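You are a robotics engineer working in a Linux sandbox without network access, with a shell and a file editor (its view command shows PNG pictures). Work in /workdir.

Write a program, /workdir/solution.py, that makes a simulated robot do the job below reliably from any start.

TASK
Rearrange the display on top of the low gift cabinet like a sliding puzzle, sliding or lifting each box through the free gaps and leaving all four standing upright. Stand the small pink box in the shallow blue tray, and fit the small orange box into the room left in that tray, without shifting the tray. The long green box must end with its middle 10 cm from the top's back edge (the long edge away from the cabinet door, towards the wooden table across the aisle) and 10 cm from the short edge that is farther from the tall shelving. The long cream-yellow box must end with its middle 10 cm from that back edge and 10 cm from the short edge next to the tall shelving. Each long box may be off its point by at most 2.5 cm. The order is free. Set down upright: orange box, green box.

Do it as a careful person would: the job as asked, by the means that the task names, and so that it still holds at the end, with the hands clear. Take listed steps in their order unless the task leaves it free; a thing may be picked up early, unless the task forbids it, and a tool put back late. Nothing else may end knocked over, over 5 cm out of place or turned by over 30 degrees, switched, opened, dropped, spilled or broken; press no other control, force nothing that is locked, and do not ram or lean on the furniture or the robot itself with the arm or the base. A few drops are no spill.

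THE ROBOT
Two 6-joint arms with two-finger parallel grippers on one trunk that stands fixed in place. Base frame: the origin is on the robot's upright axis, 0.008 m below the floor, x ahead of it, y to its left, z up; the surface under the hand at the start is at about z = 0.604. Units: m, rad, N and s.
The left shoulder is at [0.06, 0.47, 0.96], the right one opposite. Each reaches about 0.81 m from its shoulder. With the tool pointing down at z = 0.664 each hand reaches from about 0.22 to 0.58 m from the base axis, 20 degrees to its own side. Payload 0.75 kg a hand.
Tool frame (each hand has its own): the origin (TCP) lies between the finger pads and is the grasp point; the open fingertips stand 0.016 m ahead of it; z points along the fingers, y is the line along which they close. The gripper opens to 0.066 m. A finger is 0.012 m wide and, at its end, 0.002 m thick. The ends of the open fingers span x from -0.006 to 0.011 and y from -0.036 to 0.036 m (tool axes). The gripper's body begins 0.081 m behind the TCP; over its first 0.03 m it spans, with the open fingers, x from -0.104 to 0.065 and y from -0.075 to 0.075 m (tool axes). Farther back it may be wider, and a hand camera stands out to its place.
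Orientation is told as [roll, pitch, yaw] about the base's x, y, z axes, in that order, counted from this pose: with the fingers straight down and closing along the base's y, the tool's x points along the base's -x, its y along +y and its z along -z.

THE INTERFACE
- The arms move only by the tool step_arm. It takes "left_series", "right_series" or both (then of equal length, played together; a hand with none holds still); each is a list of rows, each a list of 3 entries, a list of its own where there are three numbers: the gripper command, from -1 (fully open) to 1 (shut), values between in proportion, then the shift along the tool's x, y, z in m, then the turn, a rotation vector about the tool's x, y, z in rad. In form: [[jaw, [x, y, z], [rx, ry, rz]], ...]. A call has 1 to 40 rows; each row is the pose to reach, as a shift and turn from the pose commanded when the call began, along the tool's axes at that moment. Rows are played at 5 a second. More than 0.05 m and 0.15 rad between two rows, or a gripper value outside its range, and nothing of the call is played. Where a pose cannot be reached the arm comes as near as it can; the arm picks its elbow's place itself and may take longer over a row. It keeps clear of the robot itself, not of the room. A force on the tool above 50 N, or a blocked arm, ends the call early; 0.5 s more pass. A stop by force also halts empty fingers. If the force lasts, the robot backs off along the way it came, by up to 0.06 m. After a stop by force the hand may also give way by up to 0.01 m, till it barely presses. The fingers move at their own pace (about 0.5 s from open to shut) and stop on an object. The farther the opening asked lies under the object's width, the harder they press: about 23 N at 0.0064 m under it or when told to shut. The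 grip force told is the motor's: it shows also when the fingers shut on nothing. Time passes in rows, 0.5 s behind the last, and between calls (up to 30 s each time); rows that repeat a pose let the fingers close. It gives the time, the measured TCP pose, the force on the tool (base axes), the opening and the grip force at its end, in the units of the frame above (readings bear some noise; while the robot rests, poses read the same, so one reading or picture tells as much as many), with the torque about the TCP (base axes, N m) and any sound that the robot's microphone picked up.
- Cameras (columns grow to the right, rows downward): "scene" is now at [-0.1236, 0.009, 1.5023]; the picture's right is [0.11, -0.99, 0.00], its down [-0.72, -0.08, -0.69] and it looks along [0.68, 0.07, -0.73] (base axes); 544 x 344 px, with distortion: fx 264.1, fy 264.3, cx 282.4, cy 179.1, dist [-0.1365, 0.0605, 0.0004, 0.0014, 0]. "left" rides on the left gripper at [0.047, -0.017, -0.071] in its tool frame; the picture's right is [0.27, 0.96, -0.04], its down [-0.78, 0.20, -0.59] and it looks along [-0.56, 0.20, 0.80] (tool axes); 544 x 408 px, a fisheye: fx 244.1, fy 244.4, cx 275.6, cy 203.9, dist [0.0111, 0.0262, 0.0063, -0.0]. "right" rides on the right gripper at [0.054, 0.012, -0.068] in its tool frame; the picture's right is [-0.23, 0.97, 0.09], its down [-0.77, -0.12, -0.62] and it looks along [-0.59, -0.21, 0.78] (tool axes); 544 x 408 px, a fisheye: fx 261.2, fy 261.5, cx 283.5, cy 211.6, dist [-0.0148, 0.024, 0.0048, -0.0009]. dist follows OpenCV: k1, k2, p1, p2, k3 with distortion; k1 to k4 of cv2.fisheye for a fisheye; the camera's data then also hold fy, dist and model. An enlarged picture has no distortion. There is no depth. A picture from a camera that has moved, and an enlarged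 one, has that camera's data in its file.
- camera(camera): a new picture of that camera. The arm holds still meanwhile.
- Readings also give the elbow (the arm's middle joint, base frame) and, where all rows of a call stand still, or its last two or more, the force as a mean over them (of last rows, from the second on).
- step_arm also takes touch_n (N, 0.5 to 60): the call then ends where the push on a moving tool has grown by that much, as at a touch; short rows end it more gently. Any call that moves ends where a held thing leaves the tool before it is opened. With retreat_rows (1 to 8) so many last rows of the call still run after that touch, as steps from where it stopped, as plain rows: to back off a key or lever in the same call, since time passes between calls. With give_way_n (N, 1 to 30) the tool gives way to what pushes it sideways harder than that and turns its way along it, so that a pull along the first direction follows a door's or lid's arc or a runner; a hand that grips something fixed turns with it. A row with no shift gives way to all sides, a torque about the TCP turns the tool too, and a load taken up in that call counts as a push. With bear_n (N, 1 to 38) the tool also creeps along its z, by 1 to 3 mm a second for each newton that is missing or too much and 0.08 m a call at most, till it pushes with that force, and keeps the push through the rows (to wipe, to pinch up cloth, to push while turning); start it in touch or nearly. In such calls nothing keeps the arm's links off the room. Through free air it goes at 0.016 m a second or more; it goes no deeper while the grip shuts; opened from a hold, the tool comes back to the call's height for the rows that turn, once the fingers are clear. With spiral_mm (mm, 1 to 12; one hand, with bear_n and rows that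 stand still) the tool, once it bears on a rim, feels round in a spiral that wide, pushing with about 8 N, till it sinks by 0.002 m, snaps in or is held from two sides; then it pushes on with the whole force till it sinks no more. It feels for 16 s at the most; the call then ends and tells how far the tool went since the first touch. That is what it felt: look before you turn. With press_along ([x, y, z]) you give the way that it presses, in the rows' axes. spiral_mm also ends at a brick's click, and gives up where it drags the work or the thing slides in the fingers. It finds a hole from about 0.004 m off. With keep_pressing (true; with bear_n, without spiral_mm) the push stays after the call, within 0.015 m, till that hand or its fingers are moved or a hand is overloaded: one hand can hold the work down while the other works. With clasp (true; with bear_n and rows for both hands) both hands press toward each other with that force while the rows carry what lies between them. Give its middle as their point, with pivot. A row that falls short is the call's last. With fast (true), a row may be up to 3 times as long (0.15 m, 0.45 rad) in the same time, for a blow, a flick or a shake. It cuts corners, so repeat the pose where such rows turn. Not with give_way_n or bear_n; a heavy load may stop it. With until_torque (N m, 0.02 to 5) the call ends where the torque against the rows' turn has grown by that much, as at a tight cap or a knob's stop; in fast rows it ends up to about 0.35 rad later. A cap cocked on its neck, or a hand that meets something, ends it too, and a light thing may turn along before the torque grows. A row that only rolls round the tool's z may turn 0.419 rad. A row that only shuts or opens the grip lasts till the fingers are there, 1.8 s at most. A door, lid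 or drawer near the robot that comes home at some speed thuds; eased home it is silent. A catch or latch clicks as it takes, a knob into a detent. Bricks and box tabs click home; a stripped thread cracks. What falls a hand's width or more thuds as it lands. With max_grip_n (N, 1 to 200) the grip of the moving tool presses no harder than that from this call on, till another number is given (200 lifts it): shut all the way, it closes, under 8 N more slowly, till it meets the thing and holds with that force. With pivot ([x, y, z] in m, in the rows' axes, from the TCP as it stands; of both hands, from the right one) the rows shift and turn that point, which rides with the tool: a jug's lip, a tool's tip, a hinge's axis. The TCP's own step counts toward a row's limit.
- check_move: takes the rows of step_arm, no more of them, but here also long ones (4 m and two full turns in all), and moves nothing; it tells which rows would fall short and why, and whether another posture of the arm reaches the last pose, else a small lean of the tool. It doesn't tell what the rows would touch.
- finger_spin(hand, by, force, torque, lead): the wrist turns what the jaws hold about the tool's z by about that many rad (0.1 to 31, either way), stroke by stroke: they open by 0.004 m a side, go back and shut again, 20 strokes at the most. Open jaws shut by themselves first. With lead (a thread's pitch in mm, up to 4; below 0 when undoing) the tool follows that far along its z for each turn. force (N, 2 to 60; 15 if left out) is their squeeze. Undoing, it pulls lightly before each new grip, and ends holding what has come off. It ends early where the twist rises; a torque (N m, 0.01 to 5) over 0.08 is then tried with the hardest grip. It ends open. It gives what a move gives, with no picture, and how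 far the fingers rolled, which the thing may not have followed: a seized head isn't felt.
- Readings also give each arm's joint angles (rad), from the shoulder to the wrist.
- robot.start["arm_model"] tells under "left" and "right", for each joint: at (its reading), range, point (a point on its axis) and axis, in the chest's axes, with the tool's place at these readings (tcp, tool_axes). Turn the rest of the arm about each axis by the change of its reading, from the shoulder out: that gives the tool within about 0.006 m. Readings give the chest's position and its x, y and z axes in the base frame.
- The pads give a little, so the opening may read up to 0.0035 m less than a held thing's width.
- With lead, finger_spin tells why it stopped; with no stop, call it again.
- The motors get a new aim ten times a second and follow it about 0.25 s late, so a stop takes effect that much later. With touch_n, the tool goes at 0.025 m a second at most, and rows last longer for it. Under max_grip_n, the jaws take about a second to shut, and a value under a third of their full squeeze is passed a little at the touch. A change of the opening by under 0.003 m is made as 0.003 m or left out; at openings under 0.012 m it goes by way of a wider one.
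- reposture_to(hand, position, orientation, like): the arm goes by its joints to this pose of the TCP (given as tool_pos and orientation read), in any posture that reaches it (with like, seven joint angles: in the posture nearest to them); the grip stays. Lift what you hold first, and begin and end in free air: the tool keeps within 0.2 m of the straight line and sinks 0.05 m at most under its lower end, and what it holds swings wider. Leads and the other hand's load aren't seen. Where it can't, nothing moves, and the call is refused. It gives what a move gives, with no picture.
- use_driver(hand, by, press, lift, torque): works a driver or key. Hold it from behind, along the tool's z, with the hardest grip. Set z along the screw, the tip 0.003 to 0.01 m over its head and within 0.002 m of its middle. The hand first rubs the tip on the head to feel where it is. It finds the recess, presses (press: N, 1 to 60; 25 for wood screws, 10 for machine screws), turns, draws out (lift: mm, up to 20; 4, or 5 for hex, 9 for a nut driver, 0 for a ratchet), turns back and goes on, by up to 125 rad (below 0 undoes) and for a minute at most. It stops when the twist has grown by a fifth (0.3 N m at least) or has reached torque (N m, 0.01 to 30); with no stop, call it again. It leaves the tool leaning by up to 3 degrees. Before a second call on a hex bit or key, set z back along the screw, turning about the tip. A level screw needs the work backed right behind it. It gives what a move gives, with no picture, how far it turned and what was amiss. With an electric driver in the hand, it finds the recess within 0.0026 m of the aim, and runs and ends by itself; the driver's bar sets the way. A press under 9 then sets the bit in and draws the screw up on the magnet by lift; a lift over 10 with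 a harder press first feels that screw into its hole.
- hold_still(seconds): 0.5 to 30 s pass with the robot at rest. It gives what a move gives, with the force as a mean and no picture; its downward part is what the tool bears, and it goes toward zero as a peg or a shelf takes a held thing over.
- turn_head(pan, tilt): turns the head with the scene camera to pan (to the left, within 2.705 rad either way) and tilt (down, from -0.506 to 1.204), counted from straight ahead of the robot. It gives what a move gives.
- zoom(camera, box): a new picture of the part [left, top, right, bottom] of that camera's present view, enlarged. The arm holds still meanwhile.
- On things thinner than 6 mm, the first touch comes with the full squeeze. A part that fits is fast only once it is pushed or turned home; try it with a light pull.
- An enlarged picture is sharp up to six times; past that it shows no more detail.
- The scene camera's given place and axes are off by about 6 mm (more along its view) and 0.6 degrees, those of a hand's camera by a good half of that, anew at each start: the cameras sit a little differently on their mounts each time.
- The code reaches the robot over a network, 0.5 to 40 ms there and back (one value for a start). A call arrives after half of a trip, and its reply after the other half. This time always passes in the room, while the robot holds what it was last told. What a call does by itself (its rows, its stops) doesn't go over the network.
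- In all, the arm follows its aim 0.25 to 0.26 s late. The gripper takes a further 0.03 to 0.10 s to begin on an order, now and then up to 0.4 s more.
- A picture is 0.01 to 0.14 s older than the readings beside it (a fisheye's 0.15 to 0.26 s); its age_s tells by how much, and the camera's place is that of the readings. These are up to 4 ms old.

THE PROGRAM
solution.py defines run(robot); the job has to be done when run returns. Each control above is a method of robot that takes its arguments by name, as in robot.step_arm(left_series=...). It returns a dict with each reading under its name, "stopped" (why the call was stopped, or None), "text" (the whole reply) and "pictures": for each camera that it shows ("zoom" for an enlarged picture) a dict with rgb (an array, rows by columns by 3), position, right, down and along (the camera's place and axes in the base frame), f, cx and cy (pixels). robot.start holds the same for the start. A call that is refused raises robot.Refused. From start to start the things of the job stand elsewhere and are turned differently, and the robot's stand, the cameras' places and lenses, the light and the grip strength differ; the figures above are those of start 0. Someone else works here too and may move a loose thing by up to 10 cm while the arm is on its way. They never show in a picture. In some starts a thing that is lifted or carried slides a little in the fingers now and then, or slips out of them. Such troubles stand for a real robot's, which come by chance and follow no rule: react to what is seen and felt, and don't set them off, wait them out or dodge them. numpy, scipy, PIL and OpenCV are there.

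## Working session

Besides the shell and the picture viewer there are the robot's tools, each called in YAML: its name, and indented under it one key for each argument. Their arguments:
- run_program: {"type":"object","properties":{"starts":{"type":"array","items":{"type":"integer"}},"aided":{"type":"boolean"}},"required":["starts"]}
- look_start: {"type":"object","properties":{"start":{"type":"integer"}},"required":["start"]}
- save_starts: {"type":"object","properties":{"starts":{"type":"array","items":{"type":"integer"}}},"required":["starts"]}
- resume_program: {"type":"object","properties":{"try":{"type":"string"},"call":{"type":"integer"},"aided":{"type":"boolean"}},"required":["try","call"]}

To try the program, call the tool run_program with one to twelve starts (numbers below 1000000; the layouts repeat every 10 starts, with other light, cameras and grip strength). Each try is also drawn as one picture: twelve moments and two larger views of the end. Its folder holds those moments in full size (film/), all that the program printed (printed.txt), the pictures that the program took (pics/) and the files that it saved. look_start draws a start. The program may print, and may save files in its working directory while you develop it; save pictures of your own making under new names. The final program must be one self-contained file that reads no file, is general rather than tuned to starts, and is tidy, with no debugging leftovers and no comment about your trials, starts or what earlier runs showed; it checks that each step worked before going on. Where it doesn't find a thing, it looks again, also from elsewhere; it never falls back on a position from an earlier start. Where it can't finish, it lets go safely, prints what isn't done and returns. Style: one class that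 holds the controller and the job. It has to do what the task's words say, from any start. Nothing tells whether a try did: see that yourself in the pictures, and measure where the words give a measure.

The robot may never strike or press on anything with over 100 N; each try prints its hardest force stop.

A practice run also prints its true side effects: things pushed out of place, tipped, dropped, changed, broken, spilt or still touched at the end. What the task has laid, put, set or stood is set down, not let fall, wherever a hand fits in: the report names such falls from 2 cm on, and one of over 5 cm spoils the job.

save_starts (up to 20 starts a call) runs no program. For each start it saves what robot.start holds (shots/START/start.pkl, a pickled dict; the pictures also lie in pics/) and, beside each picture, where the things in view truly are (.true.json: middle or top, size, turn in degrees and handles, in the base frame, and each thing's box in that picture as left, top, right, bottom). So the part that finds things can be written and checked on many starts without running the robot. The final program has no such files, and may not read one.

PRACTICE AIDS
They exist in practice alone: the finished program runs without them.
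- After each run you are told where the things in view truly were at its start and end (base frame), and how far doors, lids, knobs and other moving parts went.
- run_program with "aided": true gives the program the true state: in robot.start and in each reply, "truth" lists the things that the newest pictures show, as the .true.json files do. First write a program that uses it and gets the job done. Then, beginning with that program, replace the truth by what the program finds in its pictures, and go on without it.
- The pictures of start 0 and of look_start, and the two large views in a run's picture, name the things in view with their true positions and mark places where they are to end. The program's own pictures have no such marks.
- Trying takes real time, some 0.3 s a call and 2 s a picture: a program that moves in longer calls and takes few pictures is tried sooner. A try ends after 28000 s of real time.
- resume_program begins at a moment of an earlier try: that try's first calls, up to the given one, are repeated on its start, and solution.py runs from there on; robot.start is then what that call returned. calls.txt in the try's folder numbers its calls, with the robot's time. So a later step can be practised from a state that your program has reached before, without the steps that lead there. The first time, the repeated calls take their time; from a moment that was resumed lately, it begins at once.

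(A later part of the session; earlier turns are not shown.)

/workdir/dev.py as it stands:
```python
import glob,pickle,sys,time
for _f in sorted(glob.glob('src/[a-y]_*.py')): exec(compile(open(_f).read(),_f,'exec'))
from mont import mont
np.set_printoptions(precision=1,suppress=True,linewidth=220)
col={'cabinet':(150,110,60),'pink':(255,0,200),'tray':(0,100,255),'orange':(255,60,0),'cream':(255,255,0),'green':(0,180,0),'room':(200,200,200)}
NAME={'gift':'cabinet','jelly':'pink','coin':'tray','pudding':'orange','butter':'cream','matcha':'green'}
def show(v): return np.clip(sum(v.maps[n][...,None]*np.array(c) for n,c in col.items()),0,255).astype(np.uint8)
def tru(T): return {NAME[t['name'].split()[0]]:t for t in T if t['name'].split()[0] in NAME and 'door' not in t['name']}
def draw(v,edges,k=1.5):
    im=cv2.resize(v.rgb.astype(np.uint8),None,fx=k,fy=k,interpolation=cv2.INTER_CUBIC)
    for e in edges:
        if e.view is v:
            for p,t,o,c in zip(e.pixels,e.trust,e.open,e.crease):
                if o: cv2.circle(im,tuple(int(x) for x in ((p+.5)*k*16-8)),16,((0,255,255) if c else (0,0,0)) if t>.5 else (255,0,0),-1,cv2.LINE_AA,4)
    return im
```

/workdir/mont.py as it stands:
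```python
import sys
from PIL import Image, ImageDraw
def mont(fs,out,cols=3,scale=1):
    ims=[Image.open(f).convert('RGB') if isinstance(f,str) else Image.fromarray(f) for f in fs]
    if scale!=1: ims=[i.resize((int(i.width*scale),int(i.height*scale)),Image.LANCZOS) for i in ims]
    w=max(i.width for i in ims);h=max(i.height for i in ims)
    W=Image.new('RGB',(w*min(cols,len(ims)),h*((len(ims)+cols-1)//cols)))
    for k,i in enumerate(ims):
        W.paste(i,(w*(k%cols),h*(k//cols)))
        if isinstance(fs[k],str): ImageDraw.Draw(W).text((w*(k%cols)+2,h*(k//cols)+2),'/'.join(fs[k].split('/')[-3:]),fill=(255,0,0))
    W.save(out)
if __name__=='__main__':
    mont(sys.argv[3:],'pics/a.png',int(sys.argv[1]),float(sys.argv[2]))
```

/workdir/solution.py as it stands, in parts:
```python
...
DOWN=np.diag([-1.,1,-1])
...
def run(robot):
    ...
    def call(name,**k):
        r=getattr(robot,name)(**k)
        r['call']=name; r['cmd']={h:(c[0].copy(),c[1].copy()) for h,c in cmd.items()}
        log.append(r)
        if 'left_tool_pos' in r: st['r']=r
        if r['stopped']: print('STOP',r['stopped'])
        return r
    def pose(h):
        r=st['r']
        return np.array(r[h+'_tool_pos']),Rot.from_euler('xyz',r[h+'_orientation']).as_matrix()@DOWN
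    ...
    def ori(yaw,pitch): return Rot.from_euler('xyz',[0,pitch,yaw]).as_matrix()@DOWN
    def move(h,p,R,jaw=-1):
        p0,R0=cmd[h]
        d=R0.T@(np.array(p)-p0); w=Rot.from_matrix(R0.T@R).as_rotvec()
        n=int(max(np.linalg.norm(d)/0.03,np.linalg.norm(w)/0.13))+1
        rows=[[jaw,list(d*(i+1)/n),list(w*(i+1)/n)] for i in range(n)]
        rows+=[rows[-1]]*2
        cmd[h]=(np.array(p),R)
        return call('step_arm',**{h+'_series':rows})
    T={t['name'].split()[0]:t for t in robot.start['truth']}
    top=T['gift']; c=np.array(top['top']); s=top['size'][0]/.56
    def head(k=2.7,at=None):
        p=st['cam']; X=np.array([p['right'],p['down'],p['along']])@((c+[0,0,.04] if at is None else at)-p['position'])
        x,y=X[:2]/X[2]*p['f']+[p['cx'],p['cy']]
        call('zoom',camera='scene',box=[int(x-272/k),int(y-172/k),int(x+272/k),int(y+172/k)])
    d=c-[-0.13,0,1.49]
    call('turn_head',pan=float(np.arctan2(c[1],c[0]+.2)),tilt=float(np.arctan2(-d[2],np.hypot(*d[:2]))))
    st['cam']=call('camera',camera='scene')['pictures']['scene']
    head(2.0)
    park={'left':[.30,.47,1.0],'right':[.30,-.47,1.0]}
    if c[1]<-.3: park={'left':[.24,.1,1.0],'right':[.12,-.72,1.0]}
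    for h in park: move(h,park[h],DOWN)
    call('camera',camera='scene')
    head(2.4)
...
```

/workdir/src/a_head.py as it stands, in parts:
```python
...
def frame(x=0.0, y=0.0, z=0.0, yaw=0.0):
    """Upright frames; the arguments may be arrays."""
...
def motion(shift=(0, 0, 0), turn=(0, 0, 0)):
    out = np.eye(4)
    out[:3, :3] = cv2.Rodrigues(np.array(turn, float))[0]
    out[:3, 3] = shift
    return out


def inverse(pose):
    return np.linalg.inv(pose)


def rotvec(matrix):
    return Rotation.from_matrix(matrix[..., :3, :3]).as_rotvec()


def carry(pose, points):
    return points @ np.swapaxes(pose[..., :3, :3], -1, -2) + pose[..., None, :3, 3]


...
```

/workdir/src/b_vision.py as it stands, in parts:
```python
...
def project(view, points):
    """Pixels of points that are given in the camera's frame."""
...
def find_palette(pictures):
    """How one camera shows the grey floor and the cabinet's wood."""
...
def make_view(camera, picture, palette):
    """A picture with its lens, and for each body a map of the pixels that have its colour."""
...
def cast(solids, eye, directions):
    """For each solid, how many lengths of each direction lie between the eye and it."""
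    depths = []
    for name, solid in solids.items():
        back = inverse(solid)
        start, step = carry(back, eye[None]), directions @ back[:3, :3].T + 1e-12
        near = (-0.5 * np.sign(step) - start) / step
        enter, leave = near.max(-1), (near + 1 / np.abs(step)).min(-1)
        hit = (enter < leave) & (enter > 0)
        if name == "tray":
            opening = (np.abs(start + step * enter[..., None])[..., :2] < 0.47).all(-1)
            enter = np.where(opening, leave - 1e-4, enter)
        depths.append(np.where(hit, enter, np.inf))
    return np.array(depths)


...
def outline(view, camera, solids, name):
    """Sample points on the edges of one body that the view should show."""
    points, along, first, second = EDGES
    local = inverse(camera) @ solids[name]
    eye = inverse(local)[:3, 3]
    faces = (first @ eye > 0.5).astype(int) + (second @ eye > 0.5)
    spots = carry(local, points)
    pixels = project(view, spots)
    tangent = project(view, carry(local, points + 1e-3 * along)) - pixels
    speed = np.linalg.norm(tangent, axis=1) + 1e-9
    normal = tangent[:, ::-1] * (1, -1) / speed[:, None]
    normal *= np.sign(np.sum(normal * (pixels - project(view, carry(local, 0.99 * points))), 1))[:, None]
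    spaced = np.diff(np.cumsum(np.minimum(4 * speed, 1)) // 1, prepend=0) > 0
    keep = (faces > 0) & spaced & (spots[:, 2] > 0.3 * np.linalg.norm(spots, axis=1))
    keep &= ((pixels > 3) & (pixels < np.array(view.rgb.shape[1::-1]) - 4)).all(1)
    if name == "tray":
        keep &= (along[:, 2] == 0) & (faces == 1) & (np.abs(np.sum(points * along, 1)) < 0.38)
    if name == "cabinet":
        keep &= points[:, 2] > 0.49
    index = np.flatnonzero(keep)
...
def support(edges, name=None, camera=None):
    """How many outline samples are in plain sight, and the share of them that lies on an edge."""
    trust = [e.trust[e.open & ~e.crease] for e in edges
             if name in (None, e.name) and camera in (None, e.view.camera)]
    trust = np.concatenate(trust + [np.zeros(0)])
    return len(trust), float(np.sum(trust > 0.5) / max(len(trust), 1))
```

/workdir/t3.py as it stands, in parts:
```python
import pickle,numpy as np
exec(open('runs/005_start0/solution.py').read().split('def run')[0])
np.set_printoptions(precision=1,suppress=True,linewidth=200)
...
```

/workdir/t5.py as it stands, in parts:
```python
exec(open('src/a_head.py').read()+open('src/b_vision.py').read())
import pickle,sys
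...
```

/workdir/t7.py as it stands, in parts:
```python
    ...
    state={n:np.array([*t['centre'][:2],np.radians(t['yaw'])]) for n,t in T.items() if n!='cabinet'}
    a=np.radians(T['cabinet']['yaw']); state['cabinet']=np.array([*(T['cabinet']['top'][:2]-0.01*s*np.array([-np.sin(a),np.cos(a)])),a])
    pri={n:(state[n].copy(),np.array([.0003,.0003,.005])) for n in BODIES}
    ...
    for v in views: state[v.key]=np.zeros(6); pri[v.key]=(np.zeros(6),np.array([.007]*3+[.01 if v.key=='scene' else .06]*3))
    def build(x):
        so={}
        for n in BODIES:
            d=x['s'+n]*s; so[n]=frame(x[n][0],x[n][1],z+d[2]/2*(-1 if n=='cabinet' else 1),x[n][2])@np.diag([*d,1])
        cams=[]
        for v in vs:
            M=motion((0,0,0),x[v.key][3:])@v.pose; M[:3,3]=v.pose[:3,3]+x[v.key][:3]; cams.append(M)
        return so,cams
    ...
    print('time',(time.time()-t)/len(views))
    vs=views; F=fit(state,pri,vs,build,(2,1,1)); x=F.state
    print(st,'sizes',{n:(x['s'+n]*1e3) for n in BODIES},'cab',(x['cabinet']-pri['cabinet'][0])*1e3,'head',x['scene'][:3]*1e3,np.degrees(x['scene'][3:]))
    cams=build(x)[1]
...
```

View /workdir/pics/a.png

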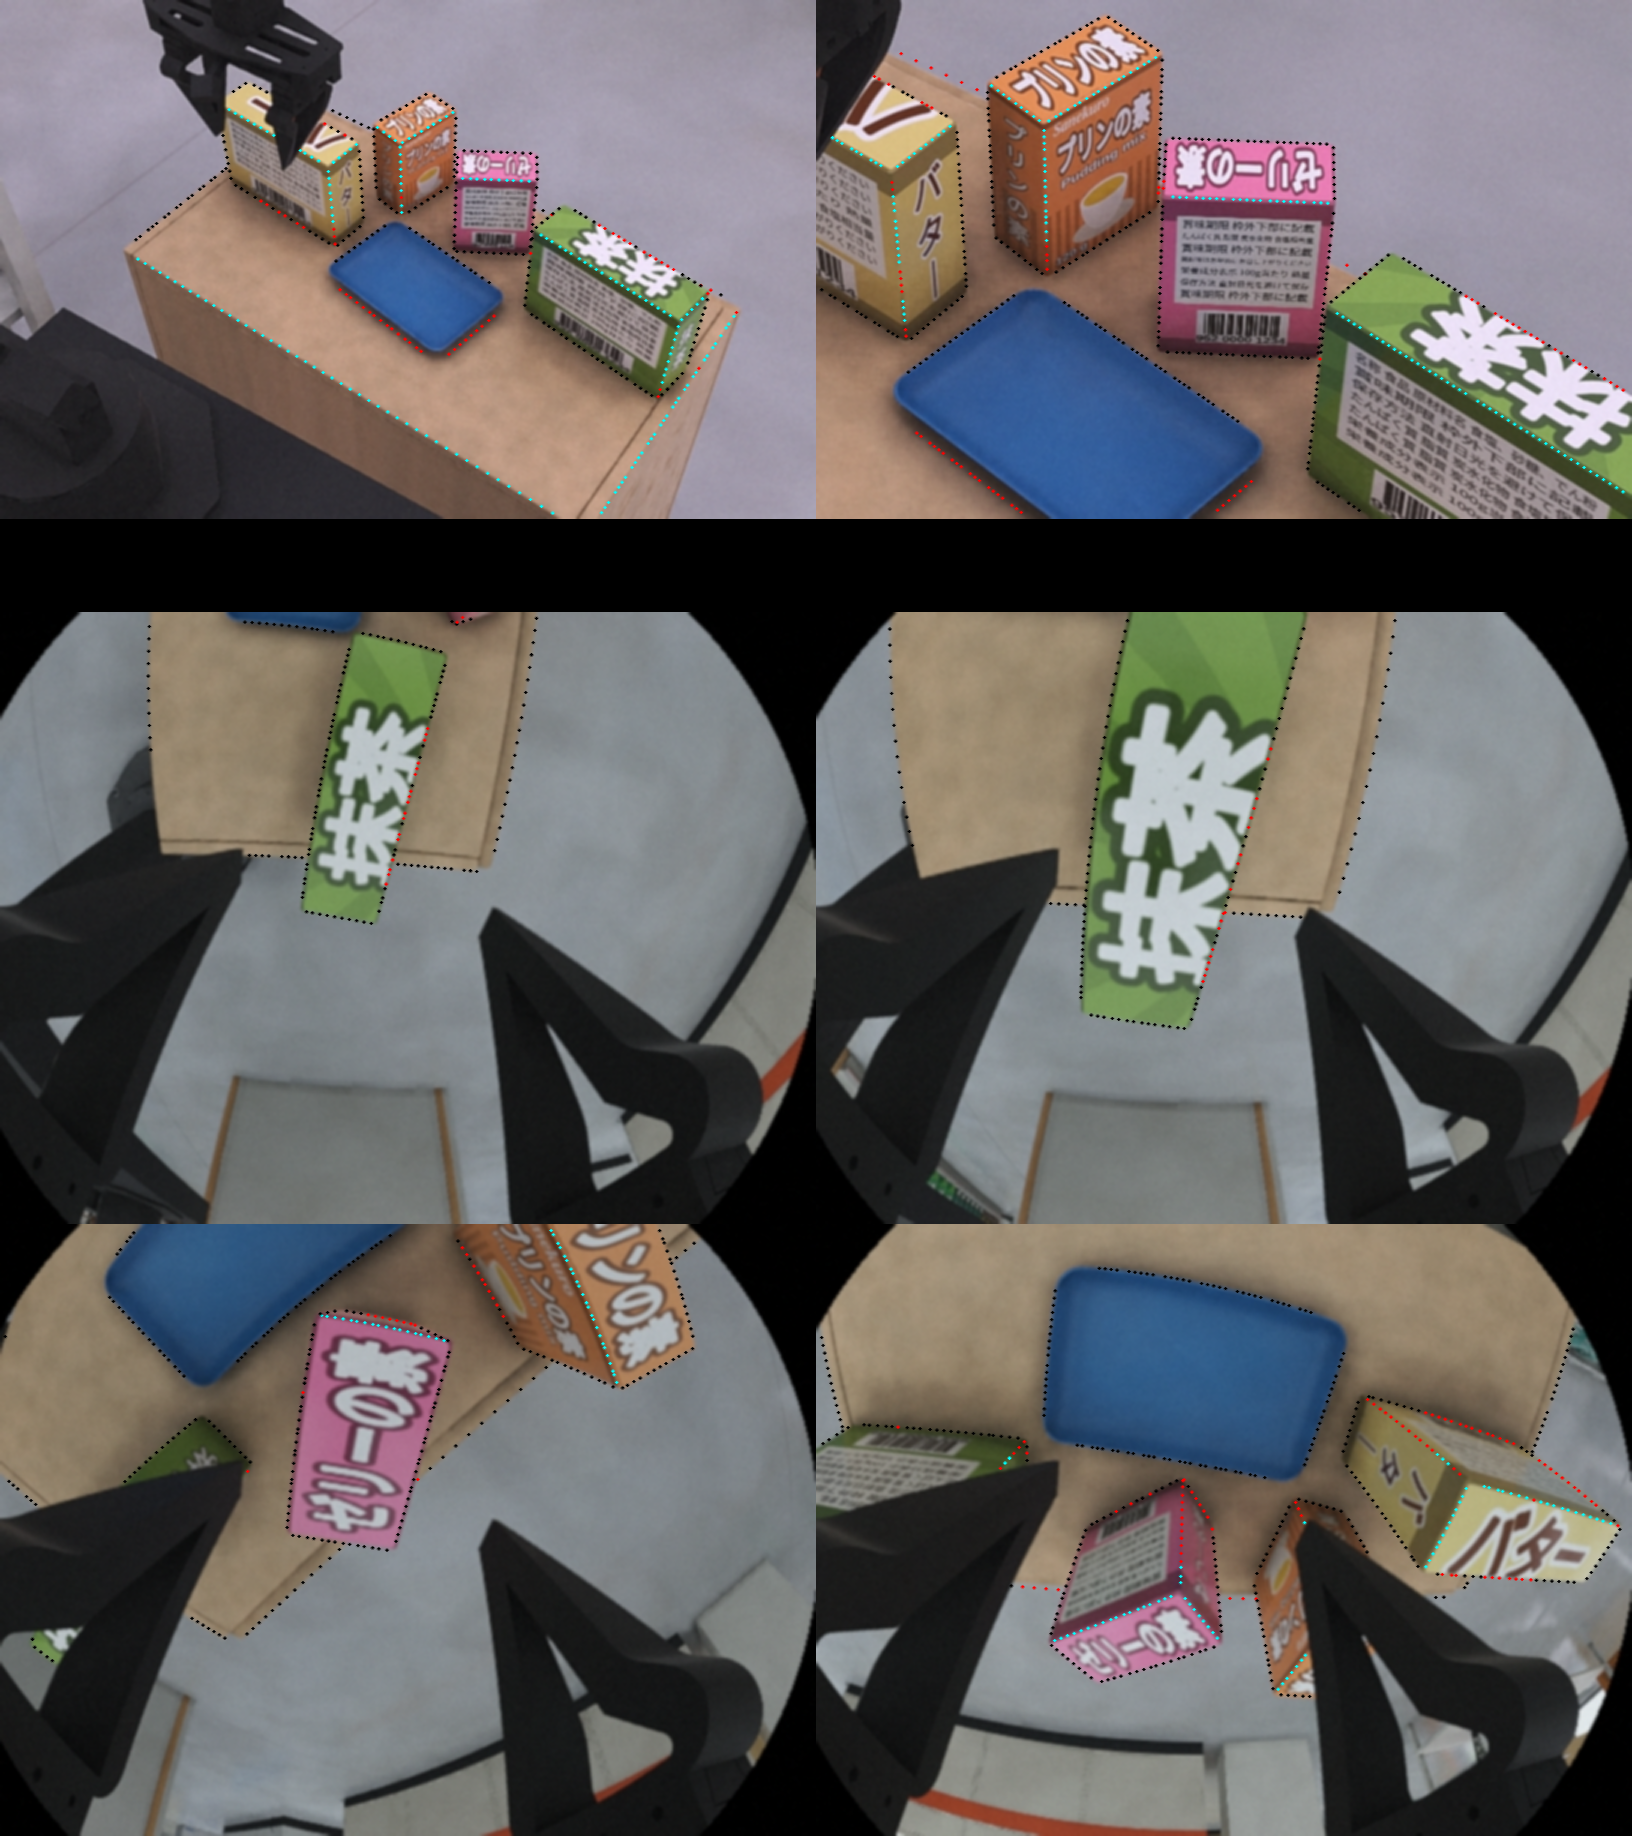

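```bash
cd /workdir; python3 - <<'E'
s=open('src/b_vision.py').read()
s=s.replace('''    spots = carry(local, points)
''','''    inner = 0.99 * points
    if name == "tray":
        # Its walls flare, so its outline is the rim, less the round corners.
        faces = 1 * ((points[:, 2] > 0.49) & (np.abs(np.sum(points * along, 1)) < 0.38))
        inner = points * (0.99, 0.99, 1)
    spots = carry(local, points)
''').replace("carry(local, 0.99 * points)","carry(local, inner)").replace('''    if name == "tray":
        keep &= (along[:, 2] == 0) & (faces == 1) & (np.abs(np.sum(points * along, 1)) < 0.38)
''','')
open('src/b_vision.py','w').write(s)
s=open('t7.py').read()
s=s.replace("out={}\n",'''out={}
import dev
_o=dev.outline
def o2(view,camera,solids,name):
    so={k:v for k,v in solids.items() if k!='door' or name=='door'}
    e=_o(view,camera,so,name)
    if name in('cabinet','door'):
        k=(e.points[:,1]>-.49) if name=='cabinet' else (e.points[:,1]<-.49)&(e.points[:,2]>.49)
        for a in ('points','pixels','normal','crease','behind'): setattr(e,a,getattr(e,a)[k])
    view.maps['door']=view.maps['cabinet']
    return e
dev.outline=o2
''').replace("        cams=[]\n","        d=x['scabinet']*s; so['door']=frame(x['cabinet'][0],x['cabinet'][1],z,x['cabinet'][2])@frame(0,-d[1]/2-x['door'][0]*s+.005,-.1+x['door'][1])@np.diag([d[0],.01,.2,1])\n        cams=[]\n")
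s=s.replace("    def build","    state['door']=np.array([.018,-.005]); pri['door']=(state['door'].copy(),np.array([.01,.015])); state['scabinet'][1]=pri['scabinet'][0][1]=.32; pri['scabinet'][1][1]=0\n    def build").replace("-0.01*s*","-0.0*s*").replace("build,(2,1,1))","build,(4,2,2,1,1),BODIES+('door',))").replace("'head',x","'door',x['door']*1e3,'head',x")
open('t7.py','w').write(s)
E
python3 t7.py 0 1 2 3 4 5 6 7 8 9 | sed 's/array//g'
cat > t8.py <<'E'
from dev import *
O=pickle.load(open('handerr.pkl','rb'))
for st in map(int,sys.argv[1:]):
    for o in O[st]:
        h=o['h'];r=o['r']
        tool=np.eye(4);tool[:3,:3]=Rotation.from_euler('xyz',r[h+'_orientation']).as_matrix();tool=tool@DOWN;tool[:3,3]=r[h+'_tool_pos']
        true=o['true']@inverse(o['given'])@tool
        E=inverse(tool)@true
        print(st,h[0],'q',(np.array(r[h+'_joint angles'])[[0,1,3,4,5,6]]*57.3).astype(int),'tool:',E[:3,3]*1e3,np.degrees(rotvec(E)),' base:',(true-tool)[:3,3]*1e3,np.degrees(rotvec(true@inverse(tool))))
E
python3 t8.py 0 6
```

```text
time 0.03369792018617902
0 sizes {'cabinet': ([598.7, 320. , 610. ]), 'tray': ([169.8, 109.9,  14.1]), 'pink': ([ 83.7,  44.3, 111. ]), 'orange': ([ 84.3,  44.6, 110.1]), 'green': ([168.1,  49.2, 121. ]), 'cream': ([168.1,  48.6, 120.8])} cab [-0.6 -0.2  2.9] door [ 16.6 -11.5] head [-2.3  2.1  7.7] [ 0.1  0.5 -0.3]
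  support [83 78 85 83 76 75 89 88 87 91 88 83 90 89 88 85 87 87 91 89 88 88 86 86]
time 0.036531620025634766
1 sizes {'cabinet': ([597.7, 320. , 610. ]), 'tray': ([169.7, 109.7,  14.1]), 'pink': ([ 84. ,  43.5, 110.5]), 'orange': ([ 83.5,  44.1, 110.2]), 'green': ([168.1,  48.9, 121.1]), 'cream': ([168.3,  48.9, 120.4])} cab [-1.7 -0.2  4.8] door [ 16.8 -12.3] head [ 5.5 -2.2 -3.6] [ 1.  -0.4 -0.3]
  support [87 76 85 76 75 76 78 84 81 82 79 81 86 87 87 79 81 80 84 81 83]
time 0.037468976974487304
2 sizes {'cabinet': ([597.7, 320. , 610. ]), 'tray': ([169.6, 109.8,  13.7]), 'pink': ([ 83.2,  43.3, 110.9]), 'orange': ([ 84.2,  44.2, 110.1]), 'green': ([168.2,  49.2, 120.6]), 'cream': ([168.8,  49. , 120.3])} cab [-0.5  0.6 -4.3] door [ 17. -13.] head [-4.4 -2.3 12.8] [ 0.1 -0.7  0.1]
  support [83 74 78 81 75 81 79 80 78 81 79 81 83 85 81 82 78 79 78 79 79]
time 0.03738202831961892
3 sizes {'cabinet': ([598.1, 320. , 610. ]), 'tray': ([169.8, 109.8,  14. ]), 'pink': ([ 83.8,  44. , 110.4]), 'orange': ([ 84.5,  45. , 109.5]), 'green': ([168.3,  49.3, 120.5]), 'cream': ([169. ,  48.4, 119.7])} cab [-0.4  0.4 -0.2] door [16.6 -9.4] head [-4.5  0.2  7.3] [-0.3  0.   0.1]
  support [86 82 84 83 82 83 89 84 88 91 88 90 68 83 86 87 88 87]
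time 0.03610280940407201
4 sizes {'cabinet': ([598.8, 320. , 610. ]), 'tray': ([170.1, 110.3,  14. ]), 'pink': ([ 84.3,  43.9, 111. ]), 'orange': ([ 83.9,  44.7, 110.2]), 'green': ([169.6,  49.7, 120.7]), 'cream': ([169. ,  48.5, 121.7])} cab [ 1.  -0.1 -2.7] door [ 16.1 -10.9] head [-5.8 -1.4  1.1] [ 0.5  0.5 -0.1]
  support [88 87 87 94 91 95 81 87 84 93 83 88 86 87 85]
time 0.036282806396484374
5 sizes {'cabinet': ([599.1, 320. , 610. ]), 'tray': ([169.4, 110.1,  14.2]), 'pink': ([ 84.2,  44. , 110.8]), 'orange': ([ 84. ,  44.9, 109.9]), 'green': ([169.5,  48.7, 121.1]), 'cream': ([168.7,  48.8, 120.2])} cab [-0.7  0.4  3.1] door [ 17.2 -10.7] head [ 5.7 -2.6 -1.1] [-0.1  0.1 -0.3]
  support [80 78 76 79 81 78 93 92 88 84 79 80 81 82 75 89 88 87 86 84 85]
time 0.03575121728997482
6 sizes {'cabinet': ([597.8, 320. , 610. ]), 'tray': ([170.1, 110. ,  14. ]), 'pink': ([ 83.3,  44.2, 110.7]), 'orange': ([ 84.3,  44.7, 109.7]), 'green': ([168.1,  49.2, 120.7]), 'cream': ([168.5,  49.1, 120. ])} cab [ 0.5 -0.2 -1.6] door [ 16.5 -13.3] head [ 9.6 -1.1 -3.3] [-0.1  0.3  0.1]
  support [80 76 77 81 68 76 78 80 82 91 93 95 85 82 76]
time 0.038862328780324834
7 sizes {'cabinet': ([598.1, 320. , 610. ]), 'tray': ([169.7, 109.7,  14.2]), 'pink': ([ 83.5,  43.6, 110.9]), 'orange': ([ 83.7,  44.2, 110.2]), 'green': ([168.1,  49.2, 121.1]), 'cream': ([168.9,  48.7, 120.3])} cab [-1.1  0.  -4.5] door [ 16.2 -10. ] head [-1.9  4.4 -6.9] [-0.6  0.4 -0.1]
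  support [84 79 81 82 77 82 75 76 76 84 81 81 85 83 87]
time 0.0411845588684082
8 sizes {'cabinet': ([597.4, 320. , 610. ]), 'tray': ([169.3, 109.8,  13.8]), 'pink': ([ 83.3,  43.6, 111. ]), 'orange': ([ 84.2,  44.4, 110. ]), 'green': ([167.9,  49.1, 120.7]), 'cream': ([169. ,  49. , 119.6])} cab [-2.  -0.3  7. ] door [16.  -9.2] head [0.4 1.6 5.9] [-0.2  0.7 -0. ]
  support [85 81 82 86 79 83 93 88 90 91 93 92 86 88 91 93 90 90 83 80 83]
time 0.043520699847828255
9 sizes {'cabinet': ([599.9, 320. , 610. ]), 'tray': ([169.9, 110.2,  14.1]), 'pink': ([ 83.7,  43.8, 111.1]), 'orange': ([ 84.5,  44.4, 110.6]), 'green': ([168.6,  48.5, 121.5]), 'cream': ([169.1,  48.8, 120.6])} cab [-0.2  0.3 -2.9] door [ 17.3 -10.5] head [ 4.4 -3.9  0.6] [0.1 0.4 1. ]
  support [86 83 85 85 77 80 89 84 92 80 82 81 89 83 83 87 88 87]
0 l q [ 37   3 125   0  50 -50] tool: [-6.3  2.4  7. ] [-2.   1.3  3.1]  base: [ 2.6 -6.2 -7. ] [ 1.4 -1.9 -3.1]
0 l q [ 37  19 128   0  31 -51] tool: [-7.3  1.2  7.2] [-1.5  0.9  3.6]  base: [ 1.4 -7.4 -7.1] [ 0.9 -1.5 -3.6]
0 l q [ 37  11 127   0  42 -51] tool: [-6.8  2.3  7.2] [-1.8  1.1  3.3]  base: [ 2.4 -6.7 -7.3] [ 1.1 -1.7 -3.4]
0 l q [ 51  24  94   0  61 -40] tool: [-7.1  2.1  7. ] [-2.2  1.1  2.7]  base: [ 1.8 -7.2 -7. ] [ 1.  -2.2 -2.7]
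0 l q [ 52  35  97  -1  47 -40] tool: [-8.3  0.9  8.2] [-1.9  1.   3.3]  base: [ 0.6 -8.3 -8.2] [ 0.9 -2.  -3.3]
0 l q [ 52  30  96  -1  54 -40] tool: [-7.2  1.6  7.5] [-2.1  1.   3. ]  base: [ 1.2 -7.1 -7.7] [ 0.9 -2.1 -3. ]
0 l q [ 43  46  53   0  79 -45] tool: [-6.4  2.2  7.1] [-2.1  1.5  2.1]  base: [ 2.4 -6.4 -7.1] [ 1.6 -2.1 -2.1]
0 l q [ 43  55  57   0  67 -45] tool: [-6.   2.4  7.8] [-1.7  1.2  2.7]  base: [ 2.6 -6.  -7.8] [ 1.3 -1.7 -2.7]
0 l q [ 43  52  56   0  73 -45] tool: [-6.3  1.   7.2] [-2.3  1.5  2.3]  base: [ 0.9 -6.  -7.5] [ 1.5 -2.2 -2.4]
0 l q [ 58  43  63   0  74 -23] tool: [-7.1  0.7  8.3] [-2.7  0.6  2.1]  base: [ 1.5 -6.6 -8.5] [ 0.9 -2.5 -2.2]
0 l q [ 58  49  68   0  61 -23] tool: [-7.3 -0.3  8.8] [-2.5  0.5  2.6]  base: [ 0.7 -7.3 -8.8] [ 0.9 -2.4 -2.6]
0 l q [ 58  46  67   0  68 -23] tool: [-7.3  0.2  8.1] [-2.6  0.6  2.3]  base: [ 1.  -6.9 -8.4] [ 0.9 -2.4 -2.4]
0 l q [ 63  54  44   4  53 -10] tool: [-1.1 -3.4  4.8] [-1.5 -0.7  3.1]  base: [-2.2 -4.1 -3.8] [ 0.2 -2.9 -2. ]
0 l q [ 63  63  46   4  42 -11] tool: [-3.6 -4.3 10.1] [-1.7 -0.6  3.4]  base: [-1.6 -8.8 -7.3] [ 0.4 -3.1 -2.2]
0 l q [ 63  60  45   4  48 -11] tool: [-2.8 -4.3  9.3] [-2.  -0.9  3.1]  base: [-2.  -7.6 -7.2] [ 0.2 -3.3 -2. ]
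0 r q [ 61  49  52  14  51 -31] tool: [-0.   3.  -5.2] [-0.6 -0.  -3. ]  base: [-3.1 -2.3  4.6] [-0.  -0.9  2.9]
0 r q [ 61  58  54  17  41 -36] tool: [ 0.5  2.1 -5.5] [-0.7 -0.2 -2.9]  base: [-2.3 -2.9  4.6] [ 0.1 -0.8  2.9]
0 r q [ 61  55  53  15  47 -33] tool: [ 0.4  2.3 -5.7] [-0.6 -0.1 -2.9]  base: [-2.4 -2.8  4.9] [ 0.1 -0.7  2.8]
0 r q [ 60  49  52   0  79 -36] tool: [ 1.4  3.6 -4.8] [-0.7 -0.2 -3.3]  base: [-3.3 -1.6  4.9] [0.2 0.8 3.2]
0 r q [ 60  54  57   0  67 -36] tool: [ 1.5  3.2 -5.2] [-0.8 -0.2 -3.1]  base: [-3.1 -2.   5.2] [0.1 0.7 3.1]
0 r q [ 60  51  56   0  73 -36] tool: [ 1.2  3.3 -4.9] [-0.7 -0.2 -3.1]  base: [-3.  -1.4  5. ] [0.2 0.8 3.1]
0 r q [ 49  25  94   0  61 -58] tool: [ 0.6  3.6 -4.5] [-0.7 -0.5 -3. ]  base: [-3.2 -1.6  4.6] [0.3 0.9 2.9]
0 r q [ 49  34  97   0  46 -58] tool: [ 0.8  3.4 -4.3] [-0.6 -0.3 -2.9]  base: [-3.1 -1.9  4.2] [0.1 0.6 2.9]
0 r q [ 49  29  97   0  54 -58] tool: [ 0.4  3.4 -4.2] [-0.6 -0.4 -2.9]  base: [-3.1 -1.4  4.2] [0.2 0.8 2.9]
6 r q [-15   6 107   0  65 -83] tool: [ 0.6 -1.3 -2.4] [ 1.   1.9 -2.8]  base: [ 1.  -1.1  2.4] [-2.1 -0.2  2.8]
6 r q [-15  17 114   0  48 -83] tool: [-0.7 -1.  -3.2] [ 0.9  1.6 -3.3]  base: [1.2 0.3 3.2] [-1.8 -0.3  3.3]
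6 r q [-15  12 111   0  58 -83] tool: [-0.  -1.3 -2.5] [ 1.   1.8 -3.1]  base: [ 1.3 -0.5  2.5] [-1.9 -0.3  3.1]
6 r q [-1 26 77  0 75 26] tool: [-0.1 -1.3 -3. ] [ 2.1 -1.4 -2.4]  base: [-0.5 -1.2  3. ] [-2.5 -0.2  2.4]
6 r q [-1 33 84  0 61 26] tool: [ 0.5 -1.1 -3. ] [ 1.7 -1.6 -2.9]  base: [-0.9 -0.7  3. ] [-2.3 -0.5  2.9]
6 r q [-1 31 81  0 69 27] tool: [ 0.3 -0.5 -3.3] [ 2.1 -1.6 -2.6]  base: [-0.4 -0.3  3.4] [-2.5 -0.4  2.7]
6 r q [ 19  13 100   0  67  52] tool: [-2.1 -1.  -2.7] [ 1.5 -1.9 -2.7]  base: [ 1.3 -2.   2.7] [-2.3 -0.7  2.7]
6 r q [ 19  20 108   0  50  52] tool: [-1.6 -1.2 -3.1] [ 1.3 -1.5 -3.1]  base: [ 0.7 -1.9  3.1] [-1.9 -0.6  3.1]
6 r q [ 19  16 105   0  60  52] tool: [-2.  -1.1 -2.4] [ 1.5 -1.7 -2.9]  base: [ 1.2 -2.   2.4] [-2.1 -0.6  3. ]
6 r q [ 10  60  16   0 103 -19] tool: [-1.  -0.3 -2.5] [ 2.6  0.2 -1.4]  base: [1.  0.2 2.4] [-2.4 -1.1  1.4]
6 r q [ 10  59  40   0  82 -19] tool: [-1.  -1.1 -2.2] [ 2.7  0.2 -2.1]  base: [ 1.4 -0.5  2.1] [-2.4 -1.1  2.2]
6 r q [ 10  58  33   0  91 -19] tool: [-1.1 -0.6 -2.3] [ 2.7  0.4 -1.9]  base: [1.4 0.  2.2] [-2.5 -1.   2. ]
6 r q [ 17  62  13   7  92 -33] tool: [ 0.7 -1.7 -1.3] [ 2.5  1.3 -1.5]  base: [ 0.7 -1.8  1.1] [-2.7 -1.4  0.9]
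6 r q [ 17  59  40   7  70 -36] tool: [-1.  -1.2 -1. ] [ 2.1  1.  -2.5]  base: [ 1.4 -0.2  1.2] [-2.4 -1.4  2. ]
6 r q [ 17  59  32   7  79 -35] tool: [-1.  -1.4 -1.1] [ 2.3  1.  -2.1]  base: [ 1.6 -0.3  1.2] [-2.4 -1.5  1.7]
```

```bash
cd /workdir; cat > src/c_arm.py <<'E'


# ---------------------------------------------------------------- the arms
# Joints here: the arm's bearing, the upper arm's lean, the elbow's bend, then roll, bend and roll of the wrist.

def make_arm(start, hand):
    model = start["arm_model"][hand]
    point, at, span = (np.array(model[key], float) for key in ("point", "at", "range"))
    upper = point[3] - point[1]
    crook = np.arctan2(upper @ np.cross(model["axis"][1], (0, 0, 1)), upper[2]) - at[1]
    return SimpleNamespace(hand=hand, shoulder=point[1] + start["chest position"],
                           upper=np.linalg.norm(upper), fore=np.linalg.norm(point[5] - point[3]),
                           tool=np.linalg.norm(model["tcp"] - point[5]),
                           limits=span[[0, 1, 3, 4, 5, 6]].T + (0, crook, -crook, 0, 0, 0))


def pitch(angle):
    """Frames turned about y."""
    order = [1, 2, 0, 3]
    return frame(yaw=angle)[..., order, :][..., order]


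def tool_pose(arm, joints):
    a, b, c, d, e, f = np.moveaxis(joints, -1, 0)
    return (frame(*arm.shoulder, a) @ pitch(b) @ frame(z=arm.upper) @ pitch(c) @ frame(z=arm.fore, yaw=d)
            @ pitch(e) @ frame(z=arm.tool, yaw=f))


def joint_angles(arm, pose):
    """Joints for tool poses, elbow up. Out of reach, the elbow comes out straight."""
    wrist = pose[..., :3, 3] - arm.tool * pose[..., :3, 2] - arm.shoulder
    bearing = np.arctan2(wrist[..., 1], wrist[..., 0])
    cosine = (np.sum(wrist ** 2, -1) - arm.upper ** 2 - arm.fore ** 2) / (2 * arm.upper * arm.fore)
    bend = np.arccos(np.clip(cosine, -1, 1))
    lean = (np.arctan2(np.hypot(wrist[..., 0], wrist[..., 1]), wrist[..., 2])
            - np.arctan2(arm.fore * np.sin(bend), arm.upper + arm.fore * np.cos(bend)))
    rest = pitch(-lean - bend) @ frame(yaw=-bearing) @ pose
    return np.stack([bearing, lean, bend, np.arctan2(rest[..., 1, 2], rest[..., 0, 2]),
                     np.arccos(np.clip(rest[..., 2, 2], -1, 1)),
                     np.arctan2(rest[..., 2, 1], -rest[..., 2, 0])], -1)
E
cat > t9.py <<'E'
from dev import *
from scipy.optimize import least_squares
O=pickle.load(open('handerr.pkl','rb'))
def tool_of(r,h):
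    tool=np.eye(4);tool[:3,:3]=Rotation.from_euler('xyz',r[h+'_orientation']).as_matrix();tool=tool@DOWN;tool[:3,3]=r[h+'_tool_pos'];return tool
if __name__=='__main__':
 ims=[]
 for st in O:
  S=pickle.load(open(f'shots/{st}/start.pkl','rb'))
  for h in HANDS:
    arm=make_arm(S,h)
    os=[o for o in O[st] if o['h']==h]
    if len(os)<9: continue
    tools=np.array([tool_of(o['r'],h) for o in os]); true=np.array([o['true']@inverse(o['given']) for o in os])@tools
    q=joint_angles(arm,tools)
    assert np.abs(tool_pose(arm,q)-tools).max()<1e-6
    def res(x,pr=True):
        E=inverse(tool_pose(arm,q+x[:6])@motion(x[6:9],x[9:12]))@true
        e=np.c_[E[:,:3,3]*1e3,rotvec(E)*250]
        return np.r_[e.ravel(),x/np.array([.02]*6+[.008]*3+[.02]*3)] if pr else e
    x=least_squares(res,np.zeros(12)).x; e=res(x,False)
    print(st,h,len(os),'dq',np.degrees(x[:6]),'t',x[6:9]*1e3,np.degrees(x[9:]),'rms',e[:,:3].std(0),np.degrees(e[:,3:].std(0)/250))
 for st in (0,1,2):
    L=pickle.load(open(f'runs/005_start{st}/log.pkl','rb'))
    for h in HANDS:
        P=[]
        for r in L:
            if 'left_tool_pos' in r: last=r
            if h in r['pictures']: P.append((r['pictures'][h],last))
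        for p,r in ([P[0]] if st else [P[-4],P[-2]] if h=='left' else [P[-4],P[-1]]):
            v=make_view(h,p,find_palette([P[0][0]])); M=inverse(v.pose)@tool_of(r,h); g=r[h+'_finger_gap']/2
            im=(255*(p['rgb']/255.)**.5).astype(np.uint8)
            for sg in(-1,1):
                pts=project(v,carry(M,np.array([[-.006,sg*g,-.04],[-.006,sg*g,.016],[.011,sg*g,.016],[.011,sg*g,-.04]])))
                cv2.polylines(im,[(pts*16).astype(np.int32)],False,(255,0,0),1,cv2.LINE_AA,4)
            ims.append(im[80:])
 mont(ims,'pics/a.png',3)
E
python3 t9.py
```

```text
0 left 15 dq [-0.9  0.7 -0.2  2.6 -0.9  0.3] t [-4.3 -0.4  3.2] [-0.1 -0.1  0.3] rms [1.1 0.7 1.4] [0.2 0.3 0.1]
0 right 9 dq [-0.  -0.4  0.3  0.6  0.4 -1.7] t [ 0.5  0.6 -2.8] [-0.1 -0.2 -1.7] rms [0.3 0.2 0.3] [0. 0. 0.]
1 left 15 dq [ 0.9  0.2 -0.8 -1.9  2.2 -0.3] t [ 0.6  2.8 -3.3] [-0.2 -0.2 -0.3] rms [0.5 1.  0.9] [0.1 0.1 0.1]
2 left 15 dq [-0.5  0.2 -0.3  1.8  0.5  0. ] t [-1.3  5.5 -1.7] [-0.5  0.6  0. ] rms [0.5 0.4 0.4] [0.1 0.1 0.1]
3 right 12 dq [-2.  -0.8  0.8  6.  -1.1  0.6] t [ 3.2 -0.4 -5.4] [-0.1 -0.8  0.6] rms [0.3 1.5 1. ] [0.2 0.1 0. ]
4 left 15 dq [-0.5 -0.8  0.9  1.5 -1.   0.6] t [-0.1 -0.3  3.2] [-0.5 -0.   0.6] rms [1.8 0.9 0.8] [0.1 0.3 0.1]
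5 left 12 dq [-1.6  0.2 -0.   4.6 -0.7 -1.4] t [-4.3  6.5 -0.1] [-0.7  0.3 -1.4] rms [0.4 0.9 0.7] [0.1 0.1 0.1]
5 right 9 dq [ 0.7  0.1  0.1 -2.1 -0.2 -0.1] t [-7.5 -1.4  3.1] [-0.4 -0.4 -0.1] rms [0.1 0.5 0.3] [0.1 0.1 0.1]
6 right 15 dq [ 0.8  0.   0.3 -2.2 -0.6 -0.5] t [-0.1 -1.  -4. ] [ 0.4 -0.1 -0.5] rms [0.9 0.5 0.4] [0.1 0.2 0.1]
7 left 12 dq [ 0.6  0.7 -1.4 -0.5  2.2  0.7] t [-1.4  3.9  2.2] [0.2 0.3 0.7] rms [1.  0.7 0.8] [0.1 0.1 0.1]
8 left 9 dq [-1.7  0.8 -0.8  5.   0.1  1. ] t [-0.5  1.5 -4.2] [-0.7  0.3  1. ] rms [0.3 0.7 0.8] [0.1 0.1 0.1]
8 right 12 dq [-0.6 -0.3  0.1  1.6  1.  -0.2] t [-1.4 -1.6 -2.9] [-0.6 -0.5 -0.2] rms [0.5 0.4 0.6] [0.1 0.1 0.1]
9 left 12 dq [ 0.2 -0.4  0.5 -1.  -0.7  0. ] t [-1.   0.4  5.6] [-0.1 -0.1  0. ] rms [0.6 0.3 0.2] [0.1 0.1 0.1]
```

View /workdir/pics/a.png

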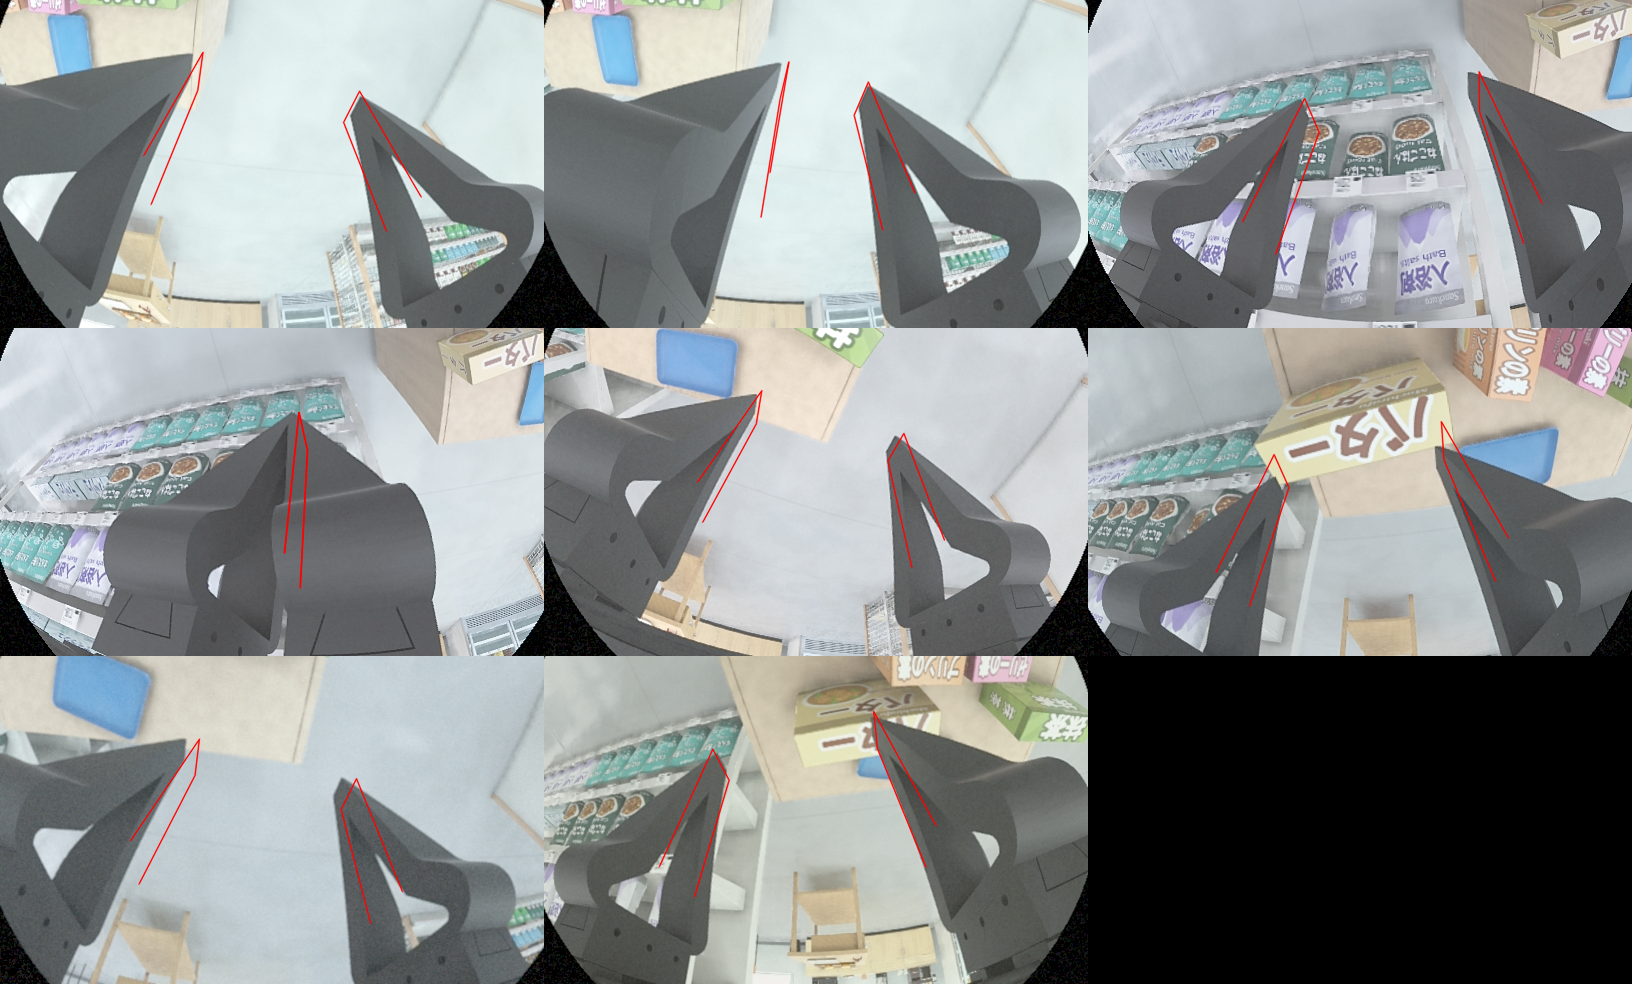

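```bash
cd /workdir; python3 - <<'E'
s=open('runs/005_start0/solution.py').read()
i=s.index("    d=c-[-0.13")
s=s[:i]+'''    call('turn_head',pan=0.4,tilt=0.6)
    st['cam']=call('camera',camera='scene')['pictures']['scene']
    move('right',[.30,-.47,1.0],DOWN)
    move('left',[.40,.3,1.0],DOWN)
    p=np.array([.33,.22,1.13]); a=st['cam']['position']-p-[0,0,.04]; a/=np.linalg.norm(a)
    z=np.array([0,0,-1.]); z-=a*(a@z); z/=np.linalg.norm(z)
    for R in (np.c_[a,np.cross(z,a),z],np.c_[np.cross(-a,z),-a,z]):
        move('left',p,R); call('hold_still',seconds=1); head(2.2,p-z*.07)
    move('left',[.40,.3,1.0],DOWN)
    t=np.array(T['coin']['centre'])
    for dx in (0,-.04):
        move('left',t+[dx,0.03,.15],ori(-1.2,-.1));call('hold_still',seconds=1)
        call('camera',camera='left'); call('zoom',camera='left',box=[120,20,420,240])
    pickle.dump(log,open('log.pkl','wb'))
'''
open('solution.py','w').write(s)
E
```

```text
(no output)
```

run_program:
  starts: [0]
  aided: true

```text
start 0: the program ran to its end; ended at 26 s after 19 calls; force stops 0; side effects: none; picture: runs/006_start0/film.png
truly, at the start (base frame, m): jelly mix box middle [0.332, 0.121, 0.657], turned -93.0 degrees; coin dish middle [0.464, 0.086, 0.611], turned -179.0 degrees; pudding mix box middle [0.334, 0.014, 0.657], turned -83.0 degrees; butter biscuits box middle [0.348, -0.137, 0.662], turned -72.0 degrees; gift cabinet top top [0.43, 0.094, 0.604], turned -89.0 degrees; matcha wafers box middle [0.31, 0.278, 0.662], turned -89.0 degrees
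truly, at the end (base frame, m): jelly mix box middle [0.332, 0.121, 0.657], turned -93.0 degrees; coin dish middle [0.464, 0.086, 0.611], turned -179.0 degrees; pudding mix box middle [0.334, 0.014, 0.657], turned -83.0 degrees; butter biscuits box middle [0.348, -0.137, 0.662], turned -72.0 degrees; gift cabinet top top [0.43, 0.094, 0.604], turned -89.0 degrees; matcha wafers box middle [0.31, 0.278, 0.662], turned -89.0 degrees; tissues box middle [0.696, -0.492, 1.047], turned -88.0 degrees; tissues box middle [0.696, -0.492, 1.105], turned -89.0 degrees; tissues box middle [0.696, -0.492, 1.163], turned -90.0 degrees
```

```bash
cd /workdir; cat > t10.py <<'E'
from dev import *
from t9 import tool_of
L=pickle.load(open('runs/006_start0/log.pkl','rb'))
P=[]
for r in L:
    if 'left_tool_pos' in r: last=r
    if 'zoom' in r['pictures']: P.append((r['pictures']['zoom'],last))
pal=find_palette([L[0]['pictures']['scene']])
ims=[]
for i,(p,r) in enumerate(P):
    im=cv2.resize((255*(p['rgb']/255.)**(.5 if i<2 else 1)).astype(np.uint8),None,fx=1.5,fy=1.5,interpolation=cv2.INTER_CUBIC)
    v=make_view('s',p,pal)
    if i<2:
        M=inverse(v.pose)@tool_of(r,'left')
        for a in np.arange(-.12,.121,.02):
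            for z in np.arange(-.2,.021,.02):
                q=project(v,carry(M,np.array([[0,a,z] if i==0 else [a,0,z]])))[0]*1.5
                cv2.circle(im,tuple(q.astype(int).tolist()),2,(255,0,0) if abs(a)>1e-6 and abs(z)>1e-6 else (0,255,0),-1)
        ims.append(im)
    else:
        T=tru(L[0]['truth'])['tray']; v=make_view('l',p,find_palette([L[0]['pictures']['left']]))
        s=.9625
        def build(x): return {'cabinet':frame(.43,.094,.504)@np.diag([1,1,.2,1]),'tray':frame(*T['centre'],np.radians(T['yaw']))@np.diag([.17*s,.11*s,.014*s,1])},[v.pose@motion(x['c'][:3],x['c'][3:])]
        F=fit({'c':np.zeros(6)},{'c':(np.zeros(6),np.array([.007]*3+[.05]*3))},[v],build,(40,20,12,7,4,2,1),['tray'])
        print(support(F.edges))
        xs,ys=np.meshgrid(np.arange(-408,408)/4000,np.arange(-259,260)/4000)
        pts=carry(inverse(build(F.state)[1][0])@frame(*T['centre'][:2],.607,np.radians(T['yaw'])),np.c_[xs.ravel()*s,ys.ravel()*s,0*xs.ravel()])
        im=cv2.remap(v.rgb,project(v,pts).reshape(*xs.shape,2).astype(np.float32),None,cv2.INTER_LINEAR)
        g=im.mean(2); im=np.repeat(np.clip((g-g[259,408])*5+170,0,255)[...,None],3,2).astype(np.uint8)
        im[259-240::40,408-400::40]=(255,0,0);im[260-240::40,408-400::40]=(255,0,0);im[259-240::40,409-400::40]=(255,0,0);im[260-240::40,409-400::40]=(255,0,0)
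        ims.append(im)
mont(ims,'pics/a.png',2)
E
python3 t10.py
```

```text
(115, 1.0)
(109, 0.981651376146789)
```

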